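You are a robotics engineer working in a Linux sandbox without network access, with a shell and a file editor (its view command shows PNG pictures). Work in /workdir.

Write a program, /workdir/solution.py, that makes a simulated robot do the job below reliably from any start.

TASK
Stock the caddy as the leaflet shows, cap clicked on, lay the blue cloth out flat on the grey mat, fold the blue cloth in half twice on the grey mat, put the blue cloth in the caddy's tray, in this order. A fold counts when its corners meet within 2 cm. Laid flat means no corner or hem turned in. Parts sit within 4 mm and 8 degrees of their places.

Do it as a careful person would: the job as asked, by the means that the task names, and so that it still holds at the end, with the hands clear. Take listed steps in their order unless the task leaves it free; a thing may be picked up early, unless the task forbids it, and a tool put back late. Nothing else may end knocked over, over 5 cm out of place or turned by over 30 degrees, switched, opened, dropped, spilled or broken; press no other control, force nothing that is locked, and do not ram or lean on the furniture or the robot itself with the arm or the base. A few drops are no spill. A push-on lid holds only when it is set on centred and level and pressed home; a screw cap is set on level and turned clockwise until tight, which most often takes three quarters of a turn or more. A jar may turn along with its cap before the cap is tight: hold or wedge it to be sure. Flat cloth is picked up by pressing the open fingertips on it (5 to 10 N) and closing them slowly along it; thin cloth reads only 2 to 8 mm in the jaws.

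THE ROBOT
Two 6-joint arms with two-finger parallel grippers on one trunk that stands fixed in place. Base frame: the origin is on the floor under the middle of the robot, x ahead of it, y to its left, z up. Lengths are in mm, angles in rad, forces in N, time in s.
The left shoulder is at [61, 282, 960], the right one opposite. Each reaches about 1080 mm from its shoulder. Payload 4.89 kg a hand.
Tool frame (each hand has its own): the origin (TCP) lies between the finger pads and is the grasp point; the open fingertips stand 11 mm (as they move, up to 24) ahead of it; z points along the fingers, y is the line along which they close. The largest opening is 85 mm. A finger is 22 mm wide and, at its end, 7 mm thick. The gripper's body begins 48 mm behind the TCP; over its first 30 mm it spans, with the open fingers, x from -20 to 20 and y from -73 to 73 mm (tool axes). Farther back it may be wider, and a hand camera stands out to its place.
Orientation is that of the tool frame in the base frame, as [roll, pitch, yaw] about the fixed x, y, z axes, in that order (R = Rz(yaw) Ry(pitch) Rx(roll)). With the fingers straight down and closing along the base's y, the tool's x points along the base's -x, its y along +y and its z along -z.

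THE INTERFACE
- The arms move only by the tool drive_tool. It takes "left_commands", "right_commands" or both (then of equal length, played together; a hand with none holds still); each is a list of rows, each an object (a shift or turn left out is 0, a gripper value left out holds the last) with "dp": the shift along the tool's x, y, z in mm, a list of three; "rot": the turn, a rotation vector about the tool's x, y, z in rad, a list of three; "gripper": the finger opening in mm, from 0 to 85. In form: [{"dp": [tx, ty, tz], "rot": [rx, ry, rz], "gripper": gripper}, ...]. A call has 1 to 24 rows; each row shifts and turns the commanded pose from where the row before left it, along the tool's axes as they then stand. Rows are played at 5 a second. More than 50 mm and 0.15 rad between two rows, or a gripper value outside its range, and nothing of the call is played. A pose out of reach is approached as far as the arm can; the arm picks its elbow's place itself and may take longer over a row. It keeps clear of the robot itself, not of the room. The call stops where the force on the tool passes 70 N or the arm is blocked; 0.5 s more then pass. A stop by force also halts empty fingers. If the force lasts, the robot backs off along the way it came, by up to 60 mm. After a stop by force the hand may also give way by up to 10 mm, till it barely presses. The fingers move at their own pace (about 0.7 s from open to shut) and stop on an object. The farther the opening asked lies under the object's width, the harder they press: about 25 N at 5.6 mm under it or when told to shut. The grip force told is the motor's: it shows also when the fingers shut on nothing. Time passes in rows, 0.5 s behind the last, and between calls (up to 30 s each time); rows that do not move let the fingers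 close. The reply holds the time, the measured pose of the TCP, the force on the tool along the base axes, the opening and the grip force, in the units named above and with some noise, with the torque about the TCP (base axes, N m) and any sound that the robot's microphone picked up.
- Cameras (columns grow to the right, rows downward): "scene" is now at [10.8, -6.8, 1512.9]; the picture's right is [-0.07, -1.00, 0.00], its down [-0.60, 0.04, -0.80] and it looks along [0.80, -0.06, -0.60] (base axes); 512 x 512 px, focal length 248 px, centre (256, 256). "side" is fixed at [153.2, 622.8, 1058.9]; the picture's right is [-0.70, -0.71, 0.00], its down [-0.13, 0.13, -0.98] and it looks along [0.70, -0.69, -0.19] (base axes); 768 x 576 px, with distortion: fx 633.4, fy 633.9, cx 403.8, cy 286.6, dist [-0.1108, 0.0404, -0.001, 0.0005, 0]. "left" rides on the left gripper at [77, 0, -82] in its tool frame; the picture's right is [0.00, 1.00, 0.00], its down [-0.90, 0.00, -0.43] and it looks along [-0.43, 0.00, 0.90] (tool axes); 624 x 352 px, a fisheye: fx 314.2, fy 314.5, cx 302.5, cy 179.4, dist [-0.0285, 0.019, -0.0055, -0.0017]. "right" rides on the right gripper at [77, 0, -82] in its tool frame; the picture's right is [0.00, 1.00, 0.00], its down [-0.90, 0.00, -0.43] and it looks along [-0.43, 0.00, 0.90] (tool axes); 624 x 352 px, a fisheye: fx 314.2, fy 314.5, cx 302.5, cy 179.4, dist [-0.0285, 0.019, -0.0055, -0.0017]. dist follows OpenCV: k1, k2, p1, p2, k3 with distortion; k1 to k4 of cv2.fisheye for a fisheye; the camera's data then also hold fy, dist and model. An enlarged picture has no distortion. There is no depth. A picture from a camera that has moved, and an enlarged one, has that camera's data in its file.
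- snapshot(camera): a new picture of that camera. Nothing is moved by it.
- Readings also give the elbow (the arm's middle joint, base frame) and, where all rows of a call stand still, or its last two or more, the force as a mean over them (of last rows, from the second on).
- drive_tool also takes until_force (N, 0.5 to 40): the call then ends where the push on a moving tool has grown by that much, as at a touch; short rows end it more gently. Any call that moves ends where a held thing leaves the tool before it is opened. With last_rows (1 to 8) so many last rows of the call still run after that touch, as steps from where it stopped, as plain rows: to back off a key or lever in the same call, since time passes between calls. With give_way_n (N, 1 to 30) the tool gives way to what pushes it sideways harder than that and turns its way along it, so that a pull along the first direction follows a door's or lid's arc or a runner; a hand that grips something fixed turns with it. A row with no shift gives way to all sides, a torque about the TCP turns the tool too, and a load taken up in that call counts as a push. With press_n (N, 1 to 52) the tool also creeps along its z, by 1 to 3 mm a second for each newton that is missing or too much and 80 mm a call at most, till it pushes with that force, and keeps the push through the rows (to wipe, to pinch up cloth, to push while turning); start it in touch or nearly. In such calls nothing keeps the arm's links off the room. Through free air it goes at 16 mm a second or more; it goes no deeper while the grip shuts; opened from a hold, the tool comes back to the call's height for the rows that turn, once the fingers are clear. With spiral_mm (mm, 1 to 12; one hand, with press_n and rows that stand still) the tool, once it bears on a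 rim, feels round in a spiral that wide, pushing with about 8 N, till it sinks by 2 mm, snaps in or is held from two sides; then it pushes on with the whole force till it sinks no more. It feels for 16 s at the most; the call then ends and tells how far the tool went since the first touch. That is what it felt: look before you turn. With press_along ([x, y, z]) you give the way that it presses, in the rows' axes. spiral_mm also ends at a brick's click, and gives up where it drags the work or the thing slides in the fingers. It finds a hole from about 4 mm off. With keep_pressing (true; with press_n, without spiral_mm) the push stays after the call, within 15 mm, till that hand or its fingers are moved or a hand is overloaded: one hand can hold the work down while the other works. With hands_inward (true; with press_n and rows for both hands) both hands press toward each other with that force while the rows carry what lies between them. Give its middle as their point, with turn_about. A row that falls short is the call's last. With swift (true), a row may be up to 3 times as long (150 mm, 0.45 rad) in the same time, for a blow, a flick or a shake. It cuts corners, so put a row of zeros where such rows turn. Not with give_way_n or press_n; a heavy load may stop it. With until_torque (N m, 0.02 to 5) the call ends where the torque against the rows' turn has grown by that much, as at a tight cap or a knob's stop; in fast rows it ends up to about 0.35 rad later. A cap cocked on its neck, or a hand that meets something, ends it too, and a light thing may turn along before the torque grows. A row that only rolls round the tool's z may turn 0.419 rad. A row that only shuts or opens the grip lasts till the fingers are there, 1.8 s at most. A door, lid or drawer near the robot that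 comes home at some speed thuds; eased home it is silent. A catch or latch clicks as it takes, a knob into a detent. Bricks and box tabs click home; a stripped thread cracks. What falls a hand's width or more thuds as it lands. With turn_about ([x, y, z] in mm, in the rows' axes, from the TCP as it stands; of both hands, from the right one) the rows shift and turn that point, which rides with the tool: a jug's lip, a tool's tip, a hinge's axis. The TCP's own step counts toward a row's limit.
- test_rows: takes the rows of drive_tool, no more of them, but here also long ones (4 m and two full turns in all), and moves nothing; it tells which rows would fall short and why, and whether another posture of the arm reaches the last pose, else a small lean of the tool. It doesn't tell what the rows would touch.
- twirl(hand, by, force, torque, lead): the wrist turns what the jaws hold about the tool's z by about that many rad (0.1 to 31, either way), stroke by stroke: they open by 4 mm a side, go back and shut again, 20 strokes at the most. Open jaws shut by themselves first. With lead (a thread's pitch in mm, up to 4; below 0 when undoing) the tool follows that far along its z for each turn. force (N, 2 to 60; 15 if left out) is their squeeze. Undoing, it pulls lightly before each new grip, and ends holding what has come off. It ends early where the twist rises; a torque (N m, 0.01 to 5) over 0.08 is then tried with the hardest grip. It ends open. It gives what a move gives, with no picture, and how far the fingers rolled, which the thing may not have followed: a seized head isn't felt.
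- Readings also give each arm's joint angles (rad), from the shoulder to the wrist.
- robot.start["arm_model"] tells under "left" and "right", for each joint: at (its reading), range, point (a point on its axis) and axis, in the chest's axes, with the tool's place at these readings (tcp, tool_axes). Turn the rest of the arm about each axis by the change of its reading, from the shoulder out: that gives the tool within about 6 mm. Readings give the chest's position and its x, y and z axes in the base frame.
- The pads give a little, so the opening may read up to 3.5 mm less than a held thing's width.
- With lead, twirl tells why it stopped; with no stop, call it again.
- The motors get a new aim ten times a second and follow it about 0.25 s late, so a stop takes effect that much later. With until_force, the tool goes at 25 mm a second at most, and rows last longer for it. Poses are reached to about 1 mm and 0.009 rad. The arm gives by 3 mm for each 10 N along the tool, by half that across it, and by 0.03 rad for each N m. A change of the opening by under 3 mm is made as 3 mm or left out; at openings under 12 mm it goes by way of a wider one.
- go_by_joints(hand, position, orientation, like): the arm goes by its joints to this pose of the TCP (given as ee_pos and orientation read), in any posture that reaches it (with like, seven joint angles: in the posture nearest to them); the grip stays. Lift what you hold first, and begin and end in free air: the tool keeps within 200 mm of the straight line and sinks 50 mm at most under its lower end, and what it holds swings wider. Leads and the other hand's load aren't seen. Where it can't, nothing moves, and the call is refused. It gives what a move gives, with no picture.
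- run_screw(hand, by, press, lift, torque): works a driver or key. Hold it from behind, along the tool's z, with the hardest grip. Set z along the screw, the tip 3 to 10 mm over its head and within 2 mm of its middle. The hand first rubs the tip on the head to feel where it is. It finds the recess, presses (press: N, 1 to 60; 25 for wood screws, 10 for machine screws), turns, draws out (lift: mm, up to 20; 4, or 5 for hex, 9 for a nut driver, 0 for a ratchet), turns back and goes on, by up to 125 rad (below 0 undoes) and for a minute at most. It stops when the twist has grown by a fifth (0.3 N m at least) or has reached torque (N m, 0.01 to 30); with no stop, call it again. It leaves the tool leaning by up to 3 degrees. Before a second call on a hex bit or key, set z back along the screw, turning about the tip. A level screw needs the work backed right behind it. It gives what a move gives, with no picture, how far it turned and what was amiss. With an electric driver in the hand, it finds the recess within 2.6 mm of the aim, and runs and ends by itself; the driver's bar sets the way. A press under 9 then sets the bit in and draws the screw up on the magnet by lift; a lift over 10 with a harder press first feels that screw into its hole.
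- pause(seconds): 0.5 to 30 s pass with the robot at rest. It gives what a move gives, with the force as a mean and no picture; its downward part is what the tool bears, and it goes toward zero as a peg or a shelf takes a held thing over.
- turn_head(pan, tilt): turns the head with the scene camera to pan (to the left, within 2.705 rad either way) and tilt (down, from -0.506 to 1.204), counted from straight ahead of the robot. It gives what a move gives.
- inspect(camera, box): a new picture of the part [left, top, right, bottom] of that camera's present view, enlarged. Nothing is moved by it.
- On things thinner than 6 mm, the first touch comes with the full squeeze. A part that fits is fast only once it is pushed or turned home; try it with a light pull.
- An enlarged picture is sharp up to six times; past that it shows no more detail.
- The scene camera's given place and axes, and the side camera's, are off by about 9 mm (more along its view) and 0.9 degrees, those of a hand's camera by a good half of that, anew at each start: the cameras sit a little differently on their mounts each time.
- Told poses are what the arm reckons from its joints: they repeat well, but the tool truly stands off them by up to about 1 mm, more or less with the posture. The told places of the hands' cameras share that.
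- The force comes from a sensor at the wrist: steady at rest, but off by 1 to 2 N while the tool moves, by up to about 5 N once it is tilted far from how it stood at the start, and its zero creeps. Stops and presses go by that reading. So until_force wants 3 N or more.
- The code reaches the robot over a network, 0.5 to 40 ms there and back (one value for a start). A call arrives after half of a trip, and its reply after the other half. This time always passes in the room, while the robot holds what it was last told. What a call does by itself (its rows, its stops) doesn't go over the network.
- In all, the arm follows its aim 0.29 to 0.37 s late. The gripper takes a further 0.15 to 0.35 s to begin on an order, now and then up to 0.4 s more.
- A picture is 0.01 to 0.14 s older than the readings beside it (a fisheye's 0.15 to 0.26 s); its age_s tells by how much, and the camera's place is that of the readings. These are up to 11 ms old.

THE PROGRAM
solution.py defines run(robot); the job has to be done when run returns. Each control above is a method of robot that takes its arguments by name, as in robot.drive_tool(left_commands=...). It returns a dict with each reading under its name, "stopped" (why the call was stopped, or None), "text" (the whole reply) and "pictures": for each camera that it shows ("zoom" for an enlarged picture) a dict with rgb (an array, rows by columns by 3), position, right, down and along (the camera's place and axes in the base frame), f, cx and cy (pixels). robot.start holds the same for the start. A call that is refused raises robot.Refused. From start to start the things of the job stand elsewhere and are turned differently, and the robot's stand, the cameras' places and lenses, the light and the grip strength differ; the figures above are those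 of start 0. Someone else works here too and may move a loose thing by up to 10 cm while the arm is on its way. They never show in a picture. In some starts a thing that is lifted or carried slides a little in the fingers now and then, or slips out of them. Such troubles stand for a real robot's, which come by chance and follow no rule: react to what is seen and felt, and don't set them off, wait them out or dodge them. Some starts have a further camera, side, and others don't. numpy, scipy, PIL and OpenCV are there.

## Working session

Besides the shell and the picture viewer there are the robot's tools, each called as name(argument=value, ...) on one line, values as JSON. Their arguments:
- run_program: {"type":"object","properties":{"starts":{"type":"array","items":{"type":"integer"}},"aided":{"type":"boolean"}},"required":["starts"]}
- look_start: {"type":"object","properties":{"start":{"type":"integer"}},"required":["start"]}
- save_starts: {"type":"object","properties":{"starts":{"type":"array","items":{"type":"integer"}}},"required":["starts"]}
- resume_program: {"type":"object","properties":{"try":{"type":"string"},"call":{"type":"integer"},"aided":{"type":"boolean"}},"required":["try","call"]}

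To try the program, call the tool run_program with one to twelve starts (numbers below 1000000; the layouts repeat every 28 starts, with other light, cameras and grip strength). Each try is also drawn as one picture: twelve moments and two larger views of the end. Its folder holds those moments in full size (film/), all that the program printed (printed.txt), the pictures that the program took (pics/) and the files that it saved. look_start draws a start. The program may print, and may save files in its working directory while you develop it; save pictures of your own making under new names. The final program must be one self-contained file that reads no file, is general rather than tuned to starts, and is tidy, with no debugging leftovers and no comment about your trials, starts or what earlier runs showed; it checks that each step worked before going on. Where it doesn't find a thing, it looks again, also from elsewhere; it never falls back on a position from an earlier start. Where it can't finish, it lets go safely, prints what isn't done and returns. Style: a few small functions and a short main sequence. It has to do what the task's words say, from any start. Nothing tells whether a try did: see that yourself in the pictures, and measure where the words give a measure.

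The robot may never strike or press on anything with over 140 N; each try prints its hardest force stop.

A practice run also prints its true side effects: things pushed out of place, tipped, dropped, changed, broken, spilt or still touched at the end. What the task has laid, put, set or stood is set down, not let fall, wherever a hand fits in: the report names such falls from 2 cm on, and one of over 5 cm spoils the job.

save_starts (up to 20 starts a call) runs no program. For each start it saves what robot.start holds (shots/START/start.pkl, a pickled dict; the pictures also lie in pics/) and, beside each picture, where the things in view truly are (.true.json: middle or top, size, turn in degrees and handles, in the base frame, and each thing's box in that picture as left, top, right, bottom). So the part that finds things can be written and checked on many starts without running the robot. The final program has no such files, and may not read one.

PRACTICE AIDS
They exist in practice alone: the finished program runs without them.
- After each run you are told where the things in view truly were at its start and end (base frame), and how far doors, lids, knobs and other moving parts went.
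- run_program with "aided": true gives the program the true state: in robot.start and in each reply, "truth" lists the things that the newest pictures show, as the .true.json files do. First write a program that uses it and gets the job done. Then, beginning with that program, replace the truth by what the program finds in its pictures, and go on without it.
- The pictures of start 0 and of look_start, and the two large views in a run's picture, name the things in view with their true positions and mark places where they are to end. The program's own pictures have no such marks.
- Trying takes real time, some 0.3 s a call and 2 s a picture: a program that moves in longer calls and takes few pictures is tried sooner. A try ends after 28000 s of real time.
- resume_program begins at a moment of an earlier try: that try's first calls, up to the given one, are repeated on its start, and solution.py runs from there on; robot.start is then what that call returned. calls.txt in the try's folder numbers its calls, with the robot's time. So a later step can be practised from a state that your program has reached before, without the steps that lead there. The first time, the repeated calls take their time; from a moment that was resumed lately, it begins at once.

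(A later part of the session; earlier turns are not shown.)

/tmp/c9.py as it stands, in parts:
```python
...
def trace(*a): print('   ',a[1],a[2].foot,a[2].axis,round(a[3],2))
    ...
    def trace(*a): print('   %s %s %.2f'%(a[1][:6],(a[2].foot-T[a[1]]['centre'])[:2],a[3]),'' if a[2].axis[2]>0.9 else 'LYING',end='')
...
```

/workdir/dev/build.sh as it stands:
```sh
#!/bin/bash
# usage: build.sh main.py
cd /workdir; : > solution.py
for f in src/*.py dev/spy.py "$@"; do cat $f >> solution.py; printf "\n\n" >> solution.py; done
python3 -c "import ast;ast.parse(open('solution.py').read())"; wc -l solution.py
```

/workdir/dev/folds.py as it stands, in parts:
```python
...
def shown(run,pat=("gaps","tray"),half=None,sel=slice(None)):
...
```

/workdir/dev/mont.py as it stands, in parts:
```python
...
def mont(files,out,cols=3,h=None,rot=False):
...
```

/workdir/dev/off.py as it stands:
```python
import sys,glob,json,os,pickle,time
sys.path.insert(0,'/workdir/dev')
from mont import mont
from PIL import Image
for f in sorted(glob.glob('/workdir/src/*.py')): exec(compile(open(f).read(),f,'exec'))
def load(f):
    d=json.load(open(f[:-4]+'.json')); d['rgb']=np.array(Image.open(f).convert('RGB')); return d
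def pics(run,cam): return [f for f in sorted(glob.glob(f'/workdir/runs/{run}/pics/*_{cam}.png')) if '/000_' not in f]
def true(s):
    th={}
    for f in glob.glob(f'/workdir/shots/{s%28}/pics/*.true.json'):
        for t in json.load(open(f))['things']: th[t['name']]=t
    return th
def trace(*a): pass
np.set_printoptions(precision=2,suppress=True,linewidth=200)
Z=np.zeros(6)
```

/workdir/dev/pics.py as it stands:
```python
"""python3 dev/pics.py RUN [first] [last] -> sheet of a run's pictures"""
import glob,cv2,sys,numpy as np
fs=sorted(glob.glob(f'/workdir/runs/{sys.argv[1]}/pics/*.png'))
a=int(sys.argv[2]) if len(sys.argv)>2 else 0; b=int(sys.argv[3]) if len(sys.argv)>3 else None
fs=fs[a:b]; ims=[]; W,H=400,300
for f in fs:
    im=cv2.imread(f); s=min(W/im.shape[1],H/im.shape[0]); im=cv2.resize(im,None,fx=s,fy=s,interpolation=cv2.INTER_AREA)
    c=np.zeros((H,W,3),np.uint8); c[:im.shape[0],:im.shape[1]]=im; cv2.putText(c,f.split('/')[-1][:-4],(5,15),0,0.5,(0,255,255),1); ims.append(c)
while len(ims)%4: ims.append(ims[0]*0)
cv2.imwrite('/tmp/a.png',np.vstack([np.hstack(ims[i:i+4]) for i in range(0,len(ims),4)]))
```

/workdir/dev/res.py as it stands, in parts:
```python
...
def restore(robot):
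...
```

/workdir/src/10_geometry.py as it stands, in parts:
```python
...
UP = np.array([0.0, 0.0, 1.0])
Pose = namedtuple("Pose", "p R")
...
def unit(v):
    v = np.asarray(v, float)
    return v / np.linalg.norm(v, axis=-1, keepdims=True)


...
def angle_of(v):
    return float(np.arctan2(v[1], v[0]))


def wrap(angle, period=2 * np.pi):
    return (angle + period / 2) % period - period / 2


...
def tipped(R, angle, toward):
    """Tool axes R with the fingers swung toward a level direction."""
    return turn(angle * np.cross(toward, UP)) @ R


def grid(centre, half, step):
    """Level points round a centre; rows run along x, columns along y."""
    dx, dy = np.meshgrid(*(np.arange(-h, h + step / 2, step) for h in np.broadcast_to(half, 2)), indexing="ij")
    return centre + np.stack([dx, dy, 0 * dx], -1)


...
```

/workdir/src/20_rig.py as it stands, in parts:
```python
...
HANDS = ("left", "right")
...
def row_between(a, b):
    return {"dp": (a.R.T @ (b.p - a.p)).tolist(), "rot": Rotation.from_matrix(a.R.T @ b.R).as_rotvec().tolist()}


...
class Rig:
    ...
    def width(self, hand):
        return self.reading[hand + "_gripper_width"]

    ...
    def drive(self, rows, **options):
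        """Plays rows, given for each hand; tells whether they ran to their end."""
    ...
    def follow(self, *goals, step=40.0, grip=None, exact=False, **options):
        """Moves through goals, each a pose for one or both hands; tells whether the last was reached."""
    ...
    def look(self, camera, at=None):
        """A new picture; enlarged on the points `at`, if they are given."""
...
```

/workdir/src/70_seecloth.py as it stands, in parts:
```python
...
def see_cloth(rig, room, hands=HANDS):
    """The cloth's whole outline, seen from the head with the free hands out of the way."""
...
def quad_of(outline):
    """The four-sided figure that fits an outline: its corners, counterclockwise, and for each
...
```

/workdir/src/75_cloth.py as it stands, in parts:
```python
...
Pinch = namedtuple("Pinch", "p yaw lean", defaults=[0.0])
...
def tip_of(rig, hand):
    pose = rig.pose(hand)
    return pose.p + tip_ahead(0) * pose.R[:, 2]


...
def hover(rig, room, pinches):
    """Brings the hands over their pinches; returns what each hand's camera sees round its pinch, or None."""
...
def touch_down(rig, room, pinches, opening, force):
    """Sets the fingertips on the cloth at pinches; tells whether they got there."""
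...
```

View /tmp/a.png

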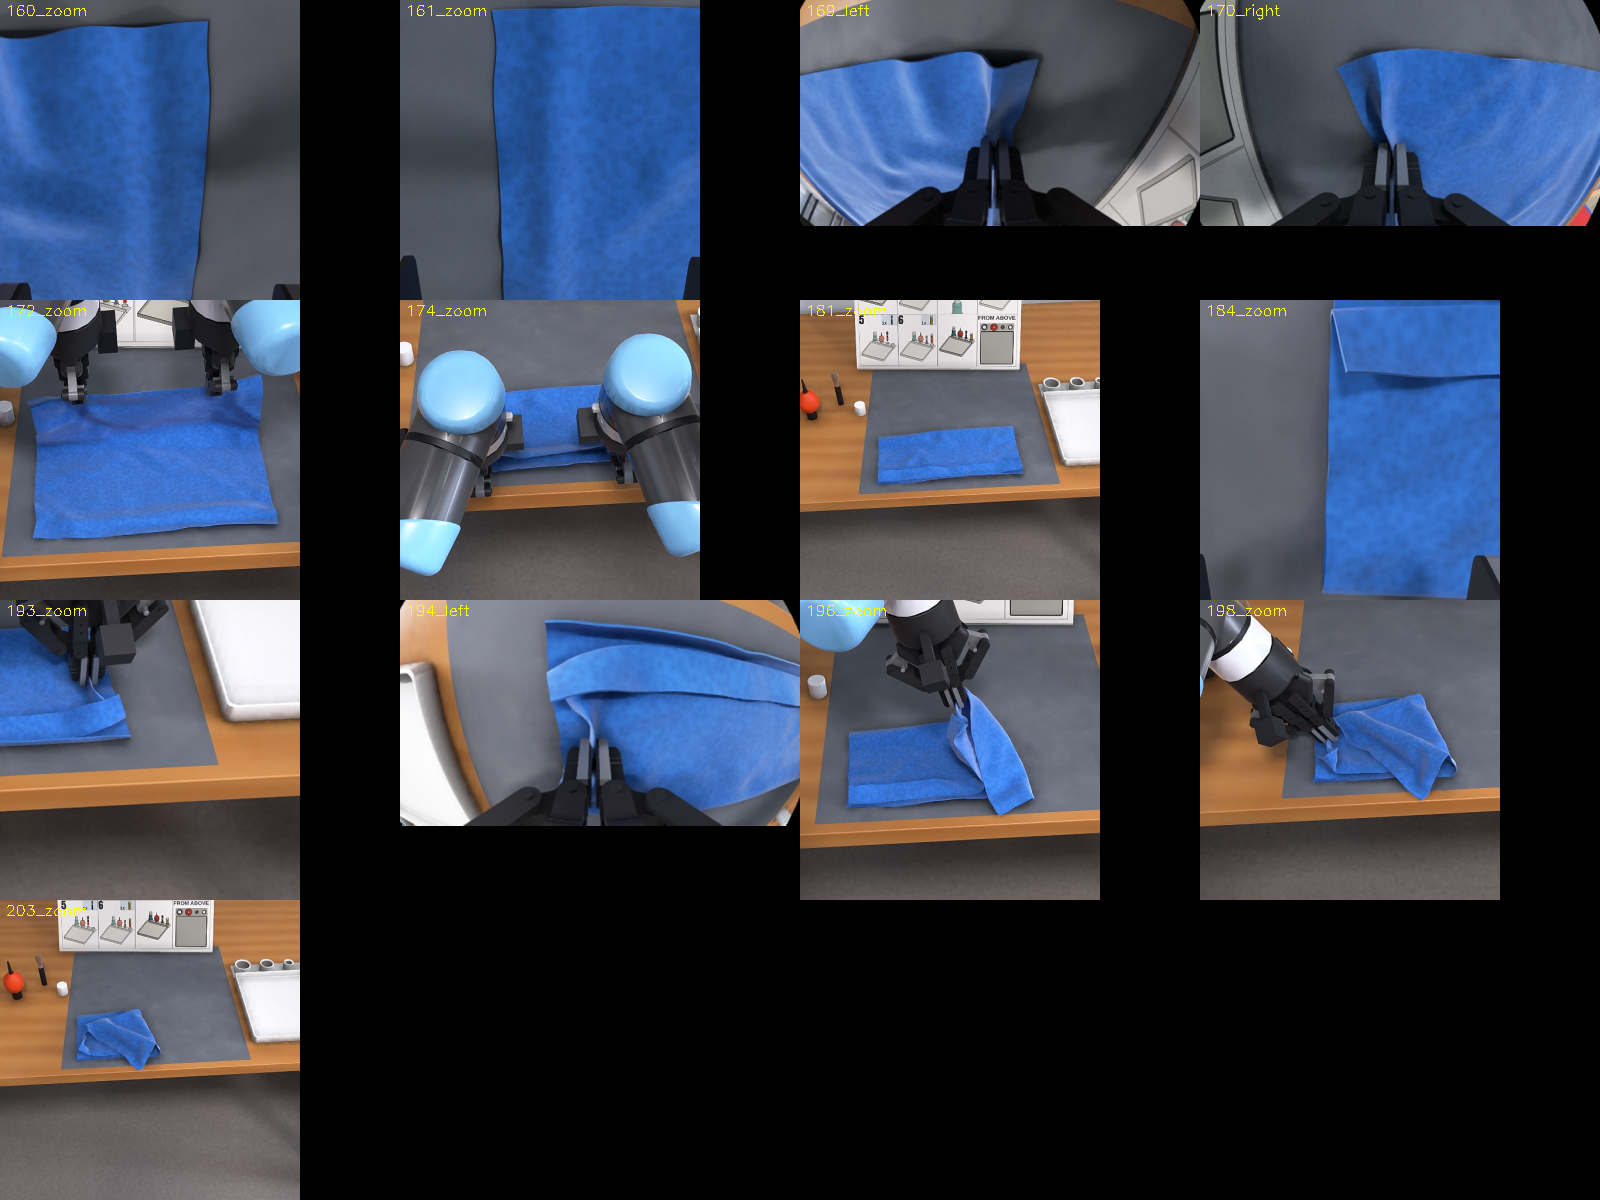

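```bash
cd /workdir; sed -n '/^114 /,/^135 /p' runs/032_start17/log.txt | cut -c1-200 | grep -v "^## hem" | tail -24;  sed -n '/^117 /,/^131 /p' runs/032_start10/log.txt | cut -c1-200 | grep "T blue"; python3 -c "
import json,glob
f=glob.glob('/workdir/shots/0/pics/*scene.true.json')[0]
for t in json.load(open(f)): 
    if 'mat' in str(t)[:40] or 'cloth' in str(t)[:40]: print(t)
"; python3 dev/folds.py 032_start17 032_start10 032_start5 032_start15
```

```text
122 271.2 drive left=10 right=10 press_n=7 l[777.9, 101.9, 765.3] F[-1.1, 0.3, 7.0] w30.4 g0.6 r[782.4, -162.4, 765.0] F[-1.6, -0.6, 6.5] w29.9 g0.5
      T blue cloth [[783.0, -30.0, 742.0], [[922.0, 122.0, 741.0], [638.0, 112.0, 746.0], [638.0, -181.0, 741.0], [927.0, -173.0, 741.0]], 0.98, 753.0]
123 288.9 drive left=6 right=6 press_n=7 l[778.3, 101.4, 765.9] F[-0.2, -0.1, 6.2] w2.0 g31.3 r[782.9, -162.2, 765.5] F[-0.8, 0.0, 6.2] w2.0 g32.8
      T blue cloth [[786.0, -30.0, 742.0], [[923.0, 117.0, 741.0], [656.0, 116.0, 746.0], [649.0, -178.0, 741.0], [916.0, -178.0, 741.0]], 0.91, 754.0]
124 290.8 drive left=6 right=6 press_n=2 l[778.0, 101.8, 766.0] F[0.3, -0.1, 3.1] w2.0 g31.1 r[783.0, -162.0, 765.6] F[0.2, 0.2, 2.4] w2.4 g32.3
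      T blue cloth [[786.0, -30.0, 742.0], [[922.0, 118.0, 741.0], [656.0, 116.0, 746.0], [649.0, -178.0, 741.0], [916.0, -178.0, 741.0]], 0.91, 754.0]
## pinch {'left': (2.0, 31.1), 'right': (2.4, 32.3)}
125 294.1 drive left=13 right=13 l[778.2, 101.6, 912.3] F[0.1, 0.1, -0.9] w2.0 g30.2 r[783.4, -163.1, 913.0] F[0.1, 0.3, -0.1] w2.4 g32.8
      T blue cloth [[779.0, -31.0, 822.0], [[771.0, 112.0, 741.0], [763.0, 116.0, 766.0], [780.0, -176.0, 754.0], [782.0, -181.0, 756.0]], 0.07, 900.0]
126 299.6 drive left=24 right=24 l[529.9, 92.7, 890.0] F[-0.2, -0.5, -0.5] w2.0 g30.4 r[530.1, -172.4, 889.7] F[0.1, 0.0, 0.1] w2.4 g32.9
      T blue cloth [[529.0, -40.0, 799.0], [[533.0, 104.0, 719.0], [522.0, 108.0, 743.0], [529.0, -184.0, 730.0], [529.0, -190.0, 732.0]], 0.07, 877.0]
127 305.0 drive left=24 right=24 l[765.8, 90.9, 790.0] F[-0.1, -0.1, -0.6] w2.0 g31.0 r[765.5, -171.8, 789.7] F[-0.1, -0.1, -0.2] w2.4 g32.7
      T blue cloth [[708.0, -41.0, 746.0], [[629.0, 103.0, 744.0], [652.0, 108.0, 749.0], [639.0, -184.0, 742.0], [644.0, -193.0, 741.0]], 0.48, 777.0]
128 306.3 drive left=3 right=3 l[785.7, 91.0, 772.8] F[-0.1, -0.3, 0.4] w2.0 g30.4 r[785.9, -172.0, 772.8] F[0.4, 0.1, 1.0] w2.4 g33.0
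      T blue cloth [[725.0, -41.0, 743.0], [[645.0, 103.0, 743.0], [668.0, 108.0, 749.0], [656.0, -184.0, 741.0], [661.0, -193.0, 741.0]], 0.5, 760.0]
129 308.4 drive left=7 right=7 l[809.2, 90.8, 780.3] F[-0.6, -0.3, -0.4] w26.0 g0.0 r[810.3, -172.1, 780.2] F[-0.2, 0.1, -0.2] w26.4 g0.1
      T blue cloth [[726.0, -41.0, 743.0], [[645.0, 103.0, 743.0], [668.0, 107.0, 749.0], [656.0, -184.0, 741.0], [661.0, -193.0, 741.0]], 0.52, 753.0]
130 309.7 drive left=3 right=3 l[810.1, 90.7, 825.3] F[-0.4, 0.5, -0.9] w26.0 g0.0 r[809.9, -172.3, 824.8] F[0.1, 0.1, -0.5] w26.4 g0.1
131 310.9 drive left=3 right=3 l[809.7, 91.4, 890.0] F[0.2, -0.2, -1.1] w26.0 g0.1 r[809.9, -171.9, 890.4] F[0.3, -0.1, -0.5] w26.4 g0.1
132 314.6 drive left=15 l[599.9, 480.5, 1099.3] F[0.2, -0.1, -0.9] w26.0 g0.0
133 318.3 drive right=15 r[599.9, -480.5, 1099.7] F[-0.2, -0.2, 0.2] w26.4 g0.0
134 None inspe camera=scene box=[176, 238, 338, 341]
## gaps 1.087 [305.41 148.55 296.67 168.24] [10.62  4.3   6.32  4.21]
135 322.9 drive left=19 right=19 l[798.5, -29.6, 833.7] F[-0.4, 0.6, -0.2] w70.4 g0.1 r[654.6, -51.0, 835.3] F[1.1, 0.9, 0.9] w70.8 g0.1
      T blue cloth [[785.0, -27.0, 742.0], [[922.0, 123.0, 741.0], [642.0, 115.0, 743.0], [644.0, -175.0, 741.0], [923.0, -173.0, 741.0]], 0.93, 755.0]
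      T blue cloth [[787.0, -28.0, 743.0], [[922.0, 122.0, 741.0], [657.0, 118.0, 743.0], [655.0, -175.0, 741.0], [919.0, -175.0, 741.0]], 0.89, 760.0]
      T blue cloth [[787.0, -28.0, 743.0], [[922.0, 122.0, 741.0], [657.0, 118.0, 743.0], [655.0, -175.0, 741.0], [918.0, -175.0, 741.0]], 0.89, 761.0]
      T blue cloth [[780.0, -27.0, 820.0], [[786.0, 118.0, 741.0], [774.0, 121.0, 765.0], [775.0, -170.0, 754.0], [774.0, -178.0, 753.0]], 0.08, 897.0]
      T blue cloth [[529.0, -38.0, 797.0], [[529.0, 107.0, 717.0], [526.0, 110.0, 743.0], [522.0, -180.0, 729.0], [521.0, -189.0, 729.0]], 0.08, 875.0]
      T blue cloth [[709.0, -40.0, 746.0], [[631.0, 106.0, 743.0], [657.0, 110.0, 745.0], [642.0, -181.0, 743.0], [641.0, -191.0, 743.0]], 0.48, 778.0]
      T blue cloth [[726.0, -40.0, 743.0], [[648.0, 106.0, 742.0], [673.0, 109.0, 745.0], [659.0, -181.0, 743.0], [658.0, -191.0, 744.0]], 0.49, 761.0]
      T blue cloth [[727.0, -40.0, 743.0], [[648.0, 106.0, 742.0], [673.0, 109.0, 745.0], [659.0, -181.0, 743.0], [658.0, -191.0, 743.0]], 0.52, 753.0]
```

View /tmp/a.png

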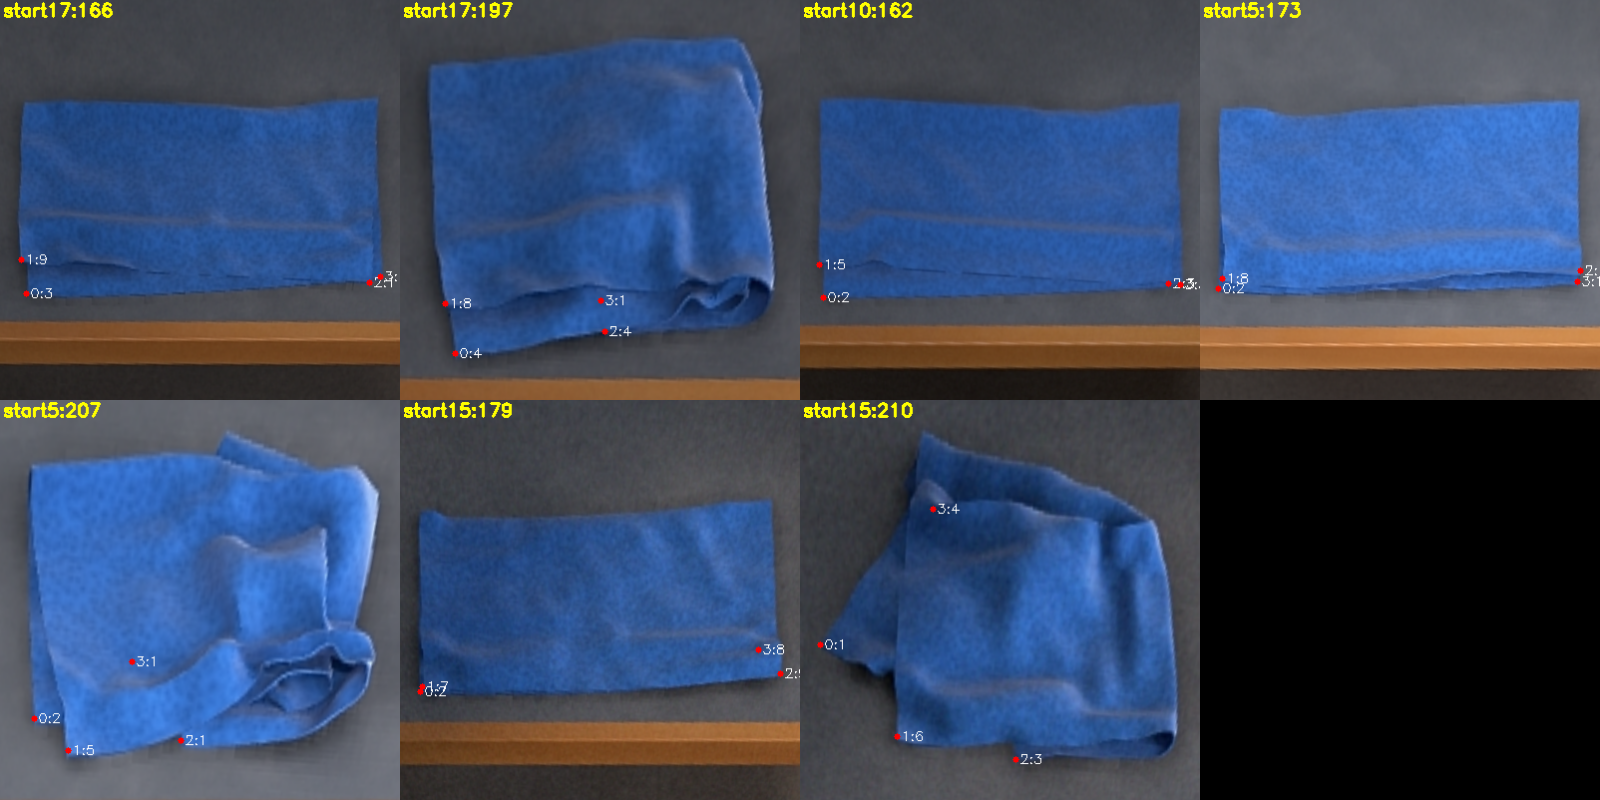

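```bash
cd /workdir; grep -n "" runs/035_start5/calls.txt | sed -n 143,152p; cat > /tmp/f2.py <<'EOF'
def rot_rows(rig, hand, angle, inward, pivot):
    pose = rig.pose(hand)
    R = tipped(pose.R, angle, inward)
    return row_between(pose, Pose(pivot + R @ pose.R.T @ (pose.p - pivot), R))
def run(robot):
    rig, room = restore(robot)
    room.cloth = np.array([760, -40, room.level])
    quad, _ = quad_of(see_cloth(rig, room))
    middles = (quad + np.roll(quad, -1, 0)) / 2
    k = np.argmin(middles[:, 1])
    ends = {"right": middles[k], "left": middles[k - 2]}
    travel = unit(ends["left"] - ends["right"])
    inward = {"right": travel, "left": -travel}
    yaw = wrap(angle_of(travel) - np.pi / 2)
    gather, opening = 29, 38
    pinches = {h: Pinch(ends[h] + (gather - opening / 2) * inward[h], yaw) for h in HANDS}
    hover(rig, room, pinches); touch_down(rig, room, pinches, opening, 12)
    def say(tag):
        trace("tq", tag, *[(h, rig.pose(h).p[2], np.arcsin(rig.pose(h).R[:, 2] @ inward[h]), rig.reading[h + "_wrist_force"][2], np.array(rig.reading[h + "_torque"]) @ np.cross(inward[h], UP), rig.width(h)) for h in HANDS])
    say(0)
    for i in range(7):
        rig.drive({h: [rot_rows(rig, h, 0.015, inward[h], tip_of(rig, h) + inward[h] * opening / 2)] + [{}] * 3 for h in HANDS}, press_n=12)
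        say(i + 1)
    rig.drive({h: [rot_rows(rig, h, -0.035, inward[h], tip_of(rig, h) + inward[h] * opening / 2)] + [{}] * 3 for h in HANDS}, press_n=12)
    say("back")
    count = 7
    for g in np.linspace(opening, 0, count + 1)[1:-1]:
        rig.drive({h: [{"gripper": float(g)}, {"dp": (rig.pose(h).R.T @ inward[h] * opening / count / 2).tolist()}] for h in HANDS}, press_n=12)
        say(g)
    rig.drive({hand: [{"gripper": 0}] + [{}] * 6 for hand in HANDS}, press_n=2)
    say("shut")
    for h in HANDS: rig.look(h)
    rig.follow({h: Pose(rig.pose(h).p + 40 * UP + 25 * inward[h], rig.pose(h).R) for h in HANDS}, step=12)
    for h in HANDS: rig.look(h)
    rig.look("scene", at=grid(quad.mean(0), 190, 190))
EOF
python3 dev/res.py 032_start5 /tmp/f2.py
```

```text
143:143 272.4 s drive_tool
144:144 273.4 s drive_tool
145:145 276.8 s drive_tool
146:146 280.3 s drive_tool
147:147 280.3 s inspect
148:148 285.2 s drive_tool
149:149 286.4 s drive_tool
150:150 286.4 s inspect
151:151 287.9 s drive_tool
152:152 289.1 s drive_tool
1653 solution.py
```

resume_program(try="035_start5", call=147, aided=true)

```text
start 5: the program ran to its end; ended at 321 s after 33 calls; force stops 0; side effects: cc cloth is still touched; picture: runs/036_start5/film.png
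truly, at the start (base frame, mm): screen cleaner middle [871.0, 349.0, 786.0], turned -117.0 degrees; dust blower middle [857.0, 277.0, 796.0], turned -107.0 degrees; lens brush middle [900.0, 216.0, 787.0], turned -90.0 degrees; swab tube middle [1006.0, 361.0, 781.0], turned -85.0 degrees; sprayer cap middle [865.0, 166.0, 753.0], turned -99.0 degrees; blue cloth middle [756.0, 256.0, 757.0], its own corners [[801.0, 354.0, 741.0], [755.0, 279.0, 741.0], [644.0, 172.0, 741.0], [820.0, 243.0, 741.0]], 21% lying open; grey mat top [825.0, -50.0, 740.0], turned -90.0 degrees; caddy's tray top [775.0, -372.0, 744.0], turned -90.0 degrees; screen care caddy middle [800.0, -372.0, 753.0], turned -90.0 degrees
truly, at the end (base frame, mm): screen cleaner middle [871.0, 349.0, 786.0], turned -117.0 degrees; dust blower middle [857.0, 277.0, 796.0], turned -107.0 degrees; lens brush middle [900.0, 216.0, 787.0], turned -90.0 degrees; swab tube middle [1006.0, 361.0, 781.0], turned -85.0 degrees; sprayer cap middle [865.0, 166.0, 753.0], turned -99.0 degrees; blue cloth middle [711.0, -32.0, 756.0], its own corners [[655.0, 27.0, 797.0], [655.0, 88.0, 791.0], [671.0, -176.0, 761.0], [663.0, -164.0, 788.0]], 36% lying open; grey mat top [825.0, -50.0, 740.0], turned -90.0 degrees; caddy's tray top [775.0, -372.0, 744.0], turned -90.0 degrees; screen care caddy middle [800.0, -372.0, 753.0], turned -90.0 degrees; leaflet middle [1108.0, -27.0, 873.0], turned -95.0 degrees
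```

```bash
cd /workdir; grep "## tq\|T blue" runs/036_start5/log.txt | cut -c1-200; python3 dev/pics.py 036_start5 5
```

```text
      T blue cloth [[710.0, -32.0, 744.0], [[665.0, 111.0, 762.0], [647.0, 116.0, 742.0], [648.0, -179.0, 752.0], [680.0, -175.0, 765.0]], 0.46, 765.0]
## tq 0 (left, 763.800, 0.012, 12.300, 0.339, 38.400) (right, 763.000, 0.011, 10.200, 0.240, 38.400)
      T blue cloth [[710.0, -32.0, 744.0], [[664.0, 111.0, 763.0], [647.0, 116.0, 742.0], [648.0, -179.0, 752.0], [681.0, -175.0, 765.0]], 0.46, 765.0]
## tq 1 (left, 763.500, 0.032, 11.900, 0.311, 38.400) (right, 762.600, 0.026, 11.300, 0.283, 38.400)
      T blue cloth [[710.0, -32.0, 744.0], [[664.0, 111.0, 763.0], [647.0, 116.0, 742.0], [648.0, -179.0, 752.0], [680.0, -175.0, 765.0]], 0.46, 765.0]
## tq 2 (left, 763.500, 0.035, 10.500, 0.169, 38.400) (right, 762.700, 0.039, 12.600, 0.109, 37.900)
      T blue cloth [[710.0, -32.0, 744.0], [[665.0, 111.0, 763.0], [647.0, 116.0, 742.0], [648.0, -179.0, 752.0], [680.0, -175.0, 765.0]], 0.46, 765.0]
## tq 3 (left, 763.200, 0.046, 12.600, -0.005, 38.400) (right, 762.800, 0.046, 11.900, -0.037, 37.900)
      T blue cloth [[710.0, -32.0, 744.0], [[665.0, 111.0, 763.0], [647.0, 116.0, 742.0], [648.0, -179.0, 752.0], [681.0, -175.0, 765.0]], 0.46, 765.0]
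## tq 4 (left, 763.600, 0.054, 11.000, -0.166, 38.400) (right, 762.700, 0.056, 12.400, -0.215, 38.400)
      T blue cloth [[710.0, -32.0, 744.0], [[665.0, 111.0, 763.0], [647.0, 116.0, 742.0], [648.0, -180.0, 752.0], [682.0, -176.0, 765.0]], 0.46, 765.0]
## tq 5 (left, 763.700, 0.075, 12.000, -0.330, 38.400) (right, 762.700, 0.066, 12.100, -0.354, 38.400)
      T blue cloth [[710.0, -32.0, 744.0], [[665.0, 111.0, 763.0], [647.0, 116.0, 742.0], [648.0, -180.0, 752.0], [681.0, -176.0, 765.0]], 0.46, 765.0]
## tq 6 (left, 763.700, 0.082, 12.000, -0.270, 38.800) (right, 763.000, 0.084, 12.000, -0.294, 38.400)
## tq 7 (left, 764.100, 0.100, 12.400, -0.313, 38.800) (right, 763.300, 0.100, 12.400, -0.348, 38.400)
## tq back (left, 763.600, 0.068, 11.000, -0.188, 38.400) (right, 762.600, 0.067, 11.400, -0.318, 38.400)
      T blue cloth [[711.0, -33.0, 744.0], [[665.0, 111.0, 763.0], [647.0, 116.0, 742.0], [649.0, -181.0, 752.0], [681.0, -176.0, 765.0]], 0.46, 765.0]
## tq 32.571 (left, 764.300, 0.065, 11.700, -0.367, 33.600) (right, 763.600, 0.058, 11.600, -0.423, 33.600)
      T blue cloth [[711.0, -33.0, 744.0], [[666.0, 110.0, 762.0], [647.0, 115.0, 742.0], [649.0, -181.0, 752.0], [681.0, -177.0, 765.0]], 0.46, 765.0]
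## tq 27.143 (left, 764.700, 0.060, 13.500, -0.316, 28.400) (right, 763.900, 0.064, 11.600, -0.348, 28.400)
      T blue cloth [[711.0, -33.0, 744.0], [[665.0, 110.0, 762.0], [647.0, 114.0, 742.0], [650.0, -181.0, 752.0], [680.0, -177.0, 765.0]], 0.46, 765.0]
## tq 21.714 (left, 764.800, 0.069, 11.200, -0.259, 22.000) (right, 764.000, 0.065, 10.000, -0.114, 22.000)
      T blue cloth [[710.0, -33.0, 744.0], [[666.0, 105.0, 770.0], [650.0, 113.0, 751.0], [651.0, -182.0, 752.0], [680.0, -177.0, 766.0]], 0.44, 770.0]
## tq 16.286 (left, 765.000, 0.077, 10.900, 0.099, 14.400) (right, 764.300, 0.072, 12.200, 0.096, 15.500)
      T blue cloth [[710.0, -35.0, 745.0], [[666.0, 98.0, 774.0], [652.0, 109.0, 755.0], [652.0, -182.0, 752.0], [681.0, -177.0, 767.0]], 0.43, 774.0]
## tq 10.857 (left, 765.200, 0.077, 11.400, 0.204, 9.900) (right, 764.500, 0.074, 12.500, 0.163, 9.900)
      T blue cloth [[710.0, -34.0, 745.0], [[663.0, 100.0, 774.0], [654.0, 110.0, 752.0], [654.0, -181.0, 753.0], [681.0, -176.0, 767.0]], 0.42, 774.0]
## tq 5.429 (left, 765.500, 0.076, 12.400, 0.037, 6.400) (right, 764.400, 0.074, 12.700, 0.108, 8.000)
      T blue cloth [[710.0, -31.0, 745.0], [[652.0, 108.0, 774.0], [660.0, 110.0, 755.0], [652.0, -179.0, 753.0], [681.0, -174.0, 765.0]], 0.42, 774.0]
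## tq shut (left, 768.900, 0.075, 2.100, -0.031, 2.000) (right, 764.800, 0.076, 1.700, 0.140, 8.000)
      T blue cloth [[711.0, -32.0, 756.0], [[654.0, 28.0, 798.0], [655.0, 89.0, 790.0], [671.0, -176.0, 761.0], [663.0, -164.0, 789.0]], 0.36, 805.0]
      T blue cloth [[711.0, -32.0, 756.0], [[655.0, 27.0, 798.0], [655.0, 88.0, 791.0], [671.0, -176.0, 761.0], [663.0, -164.0, 788.0]], 0.36, 805.0]
      T blue cloth [[711.0, -32.0, 756.0], [[655.0, 27.0, 797.0], [655.0, 88.0, 791.0], [671.0, -176.0, 761.0], [663.0, -164.0, 788.0]], 0.36, 805.0]
```

View /tmp/a.png

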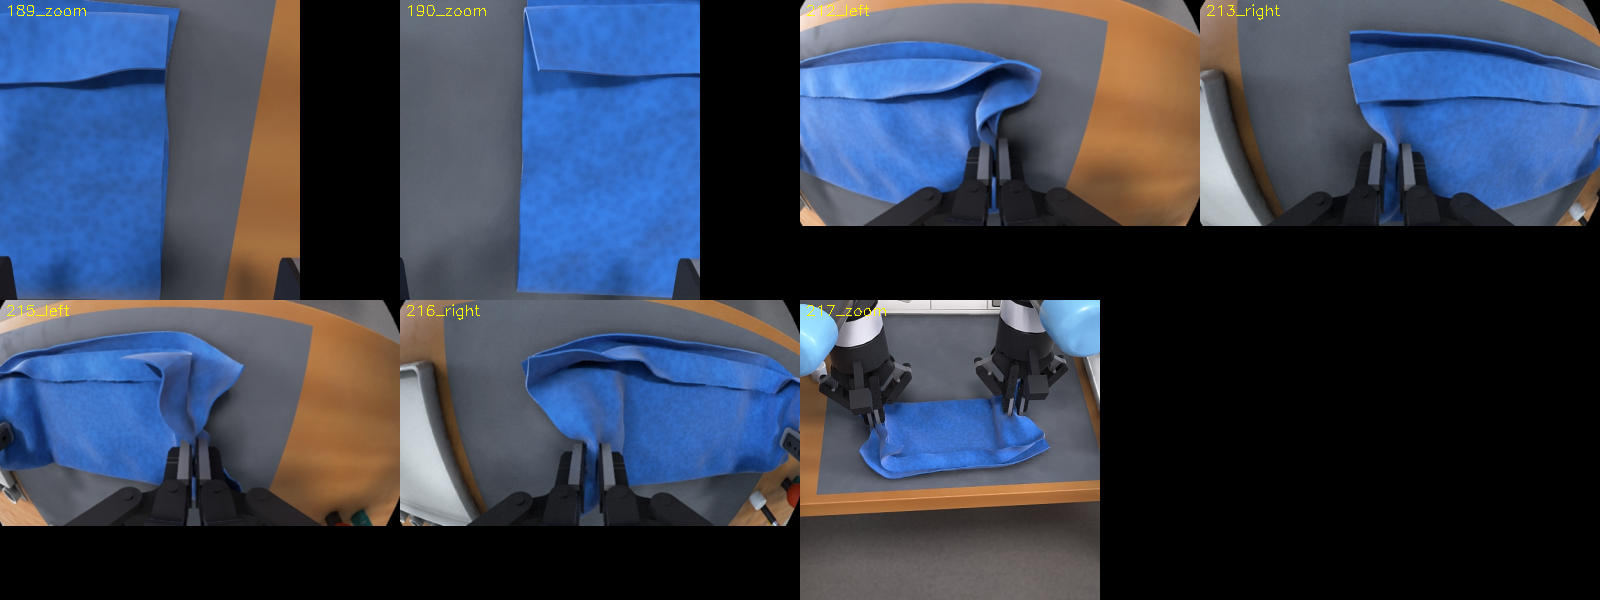

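```bash
cd /workdir; for r in $(ls runs | grep 032_); do echo "== $r"; awk '/^## state/{n++} n==2 && /^## (hem|corner|pinch)/' runs/$r/log.txt | cut -c1-140 | head -7; done; python3 - <<'EOF'
import sys
exec(open('/workdir/dev/folds.py').read().split("if __name__")[0])
import os
ims=[]
for r in sorted(x for x in os.listdir('/workdir/runs') if x.startswith('032_')):
    ims+=shown(r,('state',),180,slice(1,2))
mont(ims,'/tmp/a.png',4,400)
EOF
```

```text
== 032_start1
## corner [ 804.59 -114.04] [-21.71  10.99   0.  ]
## pinch {'left': (3.6, 21.5), 'right': (6.9, 21.0)}
## pinch {'right': (3.6, 24.8)}
== 032_start10
## hem [ 636.79 -228.38] [817.7   12.86] 301.537 1.703 1.925 -3.712 141.380 155.499
## hem [ 636.79 -228.38] [660.08  23.14] 252.592 1.703 2.159 0.000 210.059 240.781
## hem [817.7   12.86] [ 636.79 -228.38] 301.537 1.925 1.703 0.000 132.502 146.620
## hem [660.08  23.14] [ 636.79 -228.38] 252.592 2.159 1.703 -13.115 9.210 39.932
## corner [660.08  23.14] [-4.16  0.15  0.  ]
## corner [ 636.79 -228.38] [0.55 1.26 0.  ]
## pinch {'left': (2.4, 28.0), 'right': (2.4, 28.0)}
== 032_start12
## hem [ 658.06 -228.01] [861.65  17.88] 319.235 2.042 1.814 0.000 112.604 137.718
## hem [ 658.06 -228.01] [692.02  57.41] 287.433 2.042 2.096 0.000 183.040 210.206
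## hem [ 814.07 -213.58] [861.65  17.88] 236.297 2.188 1.814 -10.973 23.184 62.284
## hem [ 814.07 -213.58] [802.71  76.36] 290.165 2.188 1.710 0.000 56.603 76.958
## hem [ 814.07 -213.58] [692.02  57.41] 297.206 2.188 2.096 0.000 138.453 167.657
## hem [861.65  17.88] [ 658.06 -228.01] 319.235 1.814 2.042 0.000 156.114 181.228
## hem [861.65  17.88] [ 814.07 -213.58] 236.297 1.814 2.188 0.000 184.552 223.652
== 032_start13
## hem [ 634.8  -213.93] [813.58  46.48] 315.870 1.681 2.108 0.000 159.518 181.969
## hem [ 634.8  -213.93] [783.92  70.93] 321.534 1.681 2.064 0.000 171.824 194.871
## hem [ 634.8  -213.93] [696.3   55.88] 276.732 1.681 2.010 0.000 190.605 209.820
## hem [ 825.47 -216.15] [813.58  46.48] 262.898 1.922 2.108 -3.027 13.680 45.520
## hem [ 825.47 -216.15] [783.92  70.93] 290.073 1.922 2.064 0.000 26.084 48.667
## hem [ 825.47 -216.15] [696.3   55.88] 301.143 1.922 2.010 0.000 101.924 123.520
## hem [813.58  46.48] [ 634.8  -213.93] 315.870 2.108 1.681 0.000 102.924 125.375
== 032_start15
## hem [ 625.01 -216.75] [683.92  63.55] 286.426 1.767 2.191 0.000 214.400 237.367
## hem [ 859.04 -145.1 ] [786.43  74.13] 230.945 2.066 1.833 -7.939 26.018 64.169
## hem [ 859.04 -145.1 ] [683.92  63.55] 272.398 2.066 2.191 0.000 96.022 130.682
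## hem [786.43  74.13] [ 859.04 -145.1 ] 230.945 1.833 2.066 -0.000 244.683 282.834
## hem [683.92  63.55] [ 625.01 -216.75] 286.426 2.191 1.767 0.000 11.564 34.532
## hem [683.92  63.55] [ 859.04 -145.1 ] 272.398 2.191 2.066 -0.000 225.319 259.979
## corner [683.92  63.55] [-5.55 -3.39  0.  ]
== 032_start16
## hem [ 648.15 -232.44] [678.87  53.73] 287.819 1.726 2.138 0.000 200.158 220.384
## hem [678.87  53.73] [ 648.15 -232.44] 287.819 2.138 1.726 0.000 17.085 37.311
## corner [678.87  53.73] [-5.6  -2.44  0.  ]
## corner [ 648.15 -232.44] [0.53 0.99 0.  ]
## pinch {'left': (1.9, 41.7), 'right': (1.9, 42.6)}
== 032_start17
## hem [ 631.96 -226.64] [679.34  56.2 ] 286.784 1.733 2.143 0.000 217.128 237.959
## hem [ 819.28 -216.59] [780.66  86.81] 305.848 1.832 1.205 0.000 50.413 69.326
## hem [ 819.28 -216.59] [679.34  56.2 ] 306.594 1.832 2.143 0.000 119.072 143.380
## hem [ 861.39 -169.55] [780.66  86.81] 268.772 1.704 1.205 -1.647 28.148 48.473
## hem [ 861.39 -169.55] [679.34  56.2 ] 290.015 1.704 2.143 0.000 98.787 117.908
## hem [780.66  86.81] [ 819.28 -216.59] 305.848 1.205 1.832 -0.000 189.009 207.923
## hem [780.66  86.81] [ 861.39 -169.55] 268.772 1.205 1.704 -0.000 236.995 257.320
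== 032_start21
## hem [ 662.97 -232.54] [672.87  55.14] 287.850 1.765 2.136 0.000 200.685 221.818
## hem [ 811.22 -220.15] [817.13  79.91] 300.115 2.176 1.512 0.000 55.324 73.455
## hem [ 811.22 -220.15] [672.87  55.14] 308.099 2.176 2.136 0.000 140.573 173.759
## hem [817.13  79.91] [ 811.22 -220.15] 300.115 1.512 2.176 0.000 161.249 179.380
## hem [672.87  55.14] [ 662.97 -232.54] 287.850 2.136 1.765 0.000 15.607 36.740
## hem [672.87  55.14] [ 811.22 -220.15] 308.099 2.136 2.176 -0.000 138.135 171.321
## corner [672.87  55.14] [-5.14 -3.56  0.  ]
== 032_start23
## hem [ 653.48 -223.79] [850.58  23.02] 315.860 2.033 2.014 0.000 126.804 155.686
## hem [ 653.48 -223.79] [686.27  61.77] 287.442 2.033 2.151 0.000 187.690 215.999
## hem [850.58  23.02] [ 653.48 -223.79] 315.860 2.014 2.033 0.000 153.447 182.328
## hem [686.27  61.77] [ 653.48 -223.79] 287.442 2.151 2.033 0.000 22.538 50.848
## corner [798.33  79.9 ] [ 0.07 -0.11  0.  ]
## pinch {'left': (1.9, 45.0), 'right': (1.9, 44.5)}
== 032_start24
## hem [ 665.55 -217.73] [682.89  59.92] 278.191 1.910 2.196 0.000 183.030 212.182
## hem [ 827.01 -213.39] [808.63  82.8 ] 296.759 2.053 1.834 0.000 36.406 55.567
## hem [ 827.01 -213.39] [682.89  59.92] 308.981 2.053 2.196 0.000 127.225 159.119
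## hem [808.63  82.8 ] [ 827.01 -213.39] 296.759 1.834 2.053 -0.000 174.300 193.462
## hem [682.89  59.92] [ 665.55 -217.73] 278.191 2.196 1.910 0.000 22.490 51.642
## hem [682.89  59.92] [ 827.01 -213.39] 308.981 2.196 2.053 -0.000 144.868 176.762
## corner [808.63  82.8 ] [-0.74  0.79  0.  ]
== 032_start5
## hem [ 632.28 -219.45] [830.08  37.68] 324.402 1.708 1.906 0.000 148.089 168.725
## hem [ 632.28 -219.45] [701.71  58.12] 286.120 1.708 2.130 0.000 187.083 207.143
## hem [ 818.47 -220.13] [830.08  37.68] 258.065 1.789 1.906 -4.006 21.620 46.556
## hem [ 818.47 -220.13] [776.2   75.97] 299.105 1.789 1.107 0.000 49.174 67.451
## hem [ 818.47 -220.13] [701.71  58.12] 301.752 1.789 2.130 0.000 110.722 132.184
## hem [ 843.44 -146.24] [776.2   75.97] 232.160 1.712 1.107 -12.775 40.946 74.903
## hem [ 843.44 -146.24] [701.71  58.12] 248.692 1.712 2.130 -2.538 93.829 125.218
== 032_start8
## hem [ 664.91 -213.59] [822.41   9.13] 272.784 1.971 2.179 -4.015 133.691 165.552
## hem [ 664.91 -213.59] [789.59  71.5 ] 311.166 1.971 2.144 0.000 151.659 180.848
## hem [ 664.91 -213.59] [685.09  20.13] 234.588 1.971 2.125 0.000 177.887 219.857
## hem [ 826.18 -215.42] [822.41   9.13] 224.582 2.134 2.179 -16.411 22.450 72.845
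## hem [ 826.18 -215.42] [789.59  71.5 ] 289.242 2.134 2.144 0.000 28.040 58.180
## hem [ 826.18 -215.42] [685.09  20.13] 274.572 2.134 2.125 0.000 124.039 158.087
## hem [822.41   9.13] [ 664.91 -213.59] 272.784 2.179 1.971 0.000 119.447 151.308
```

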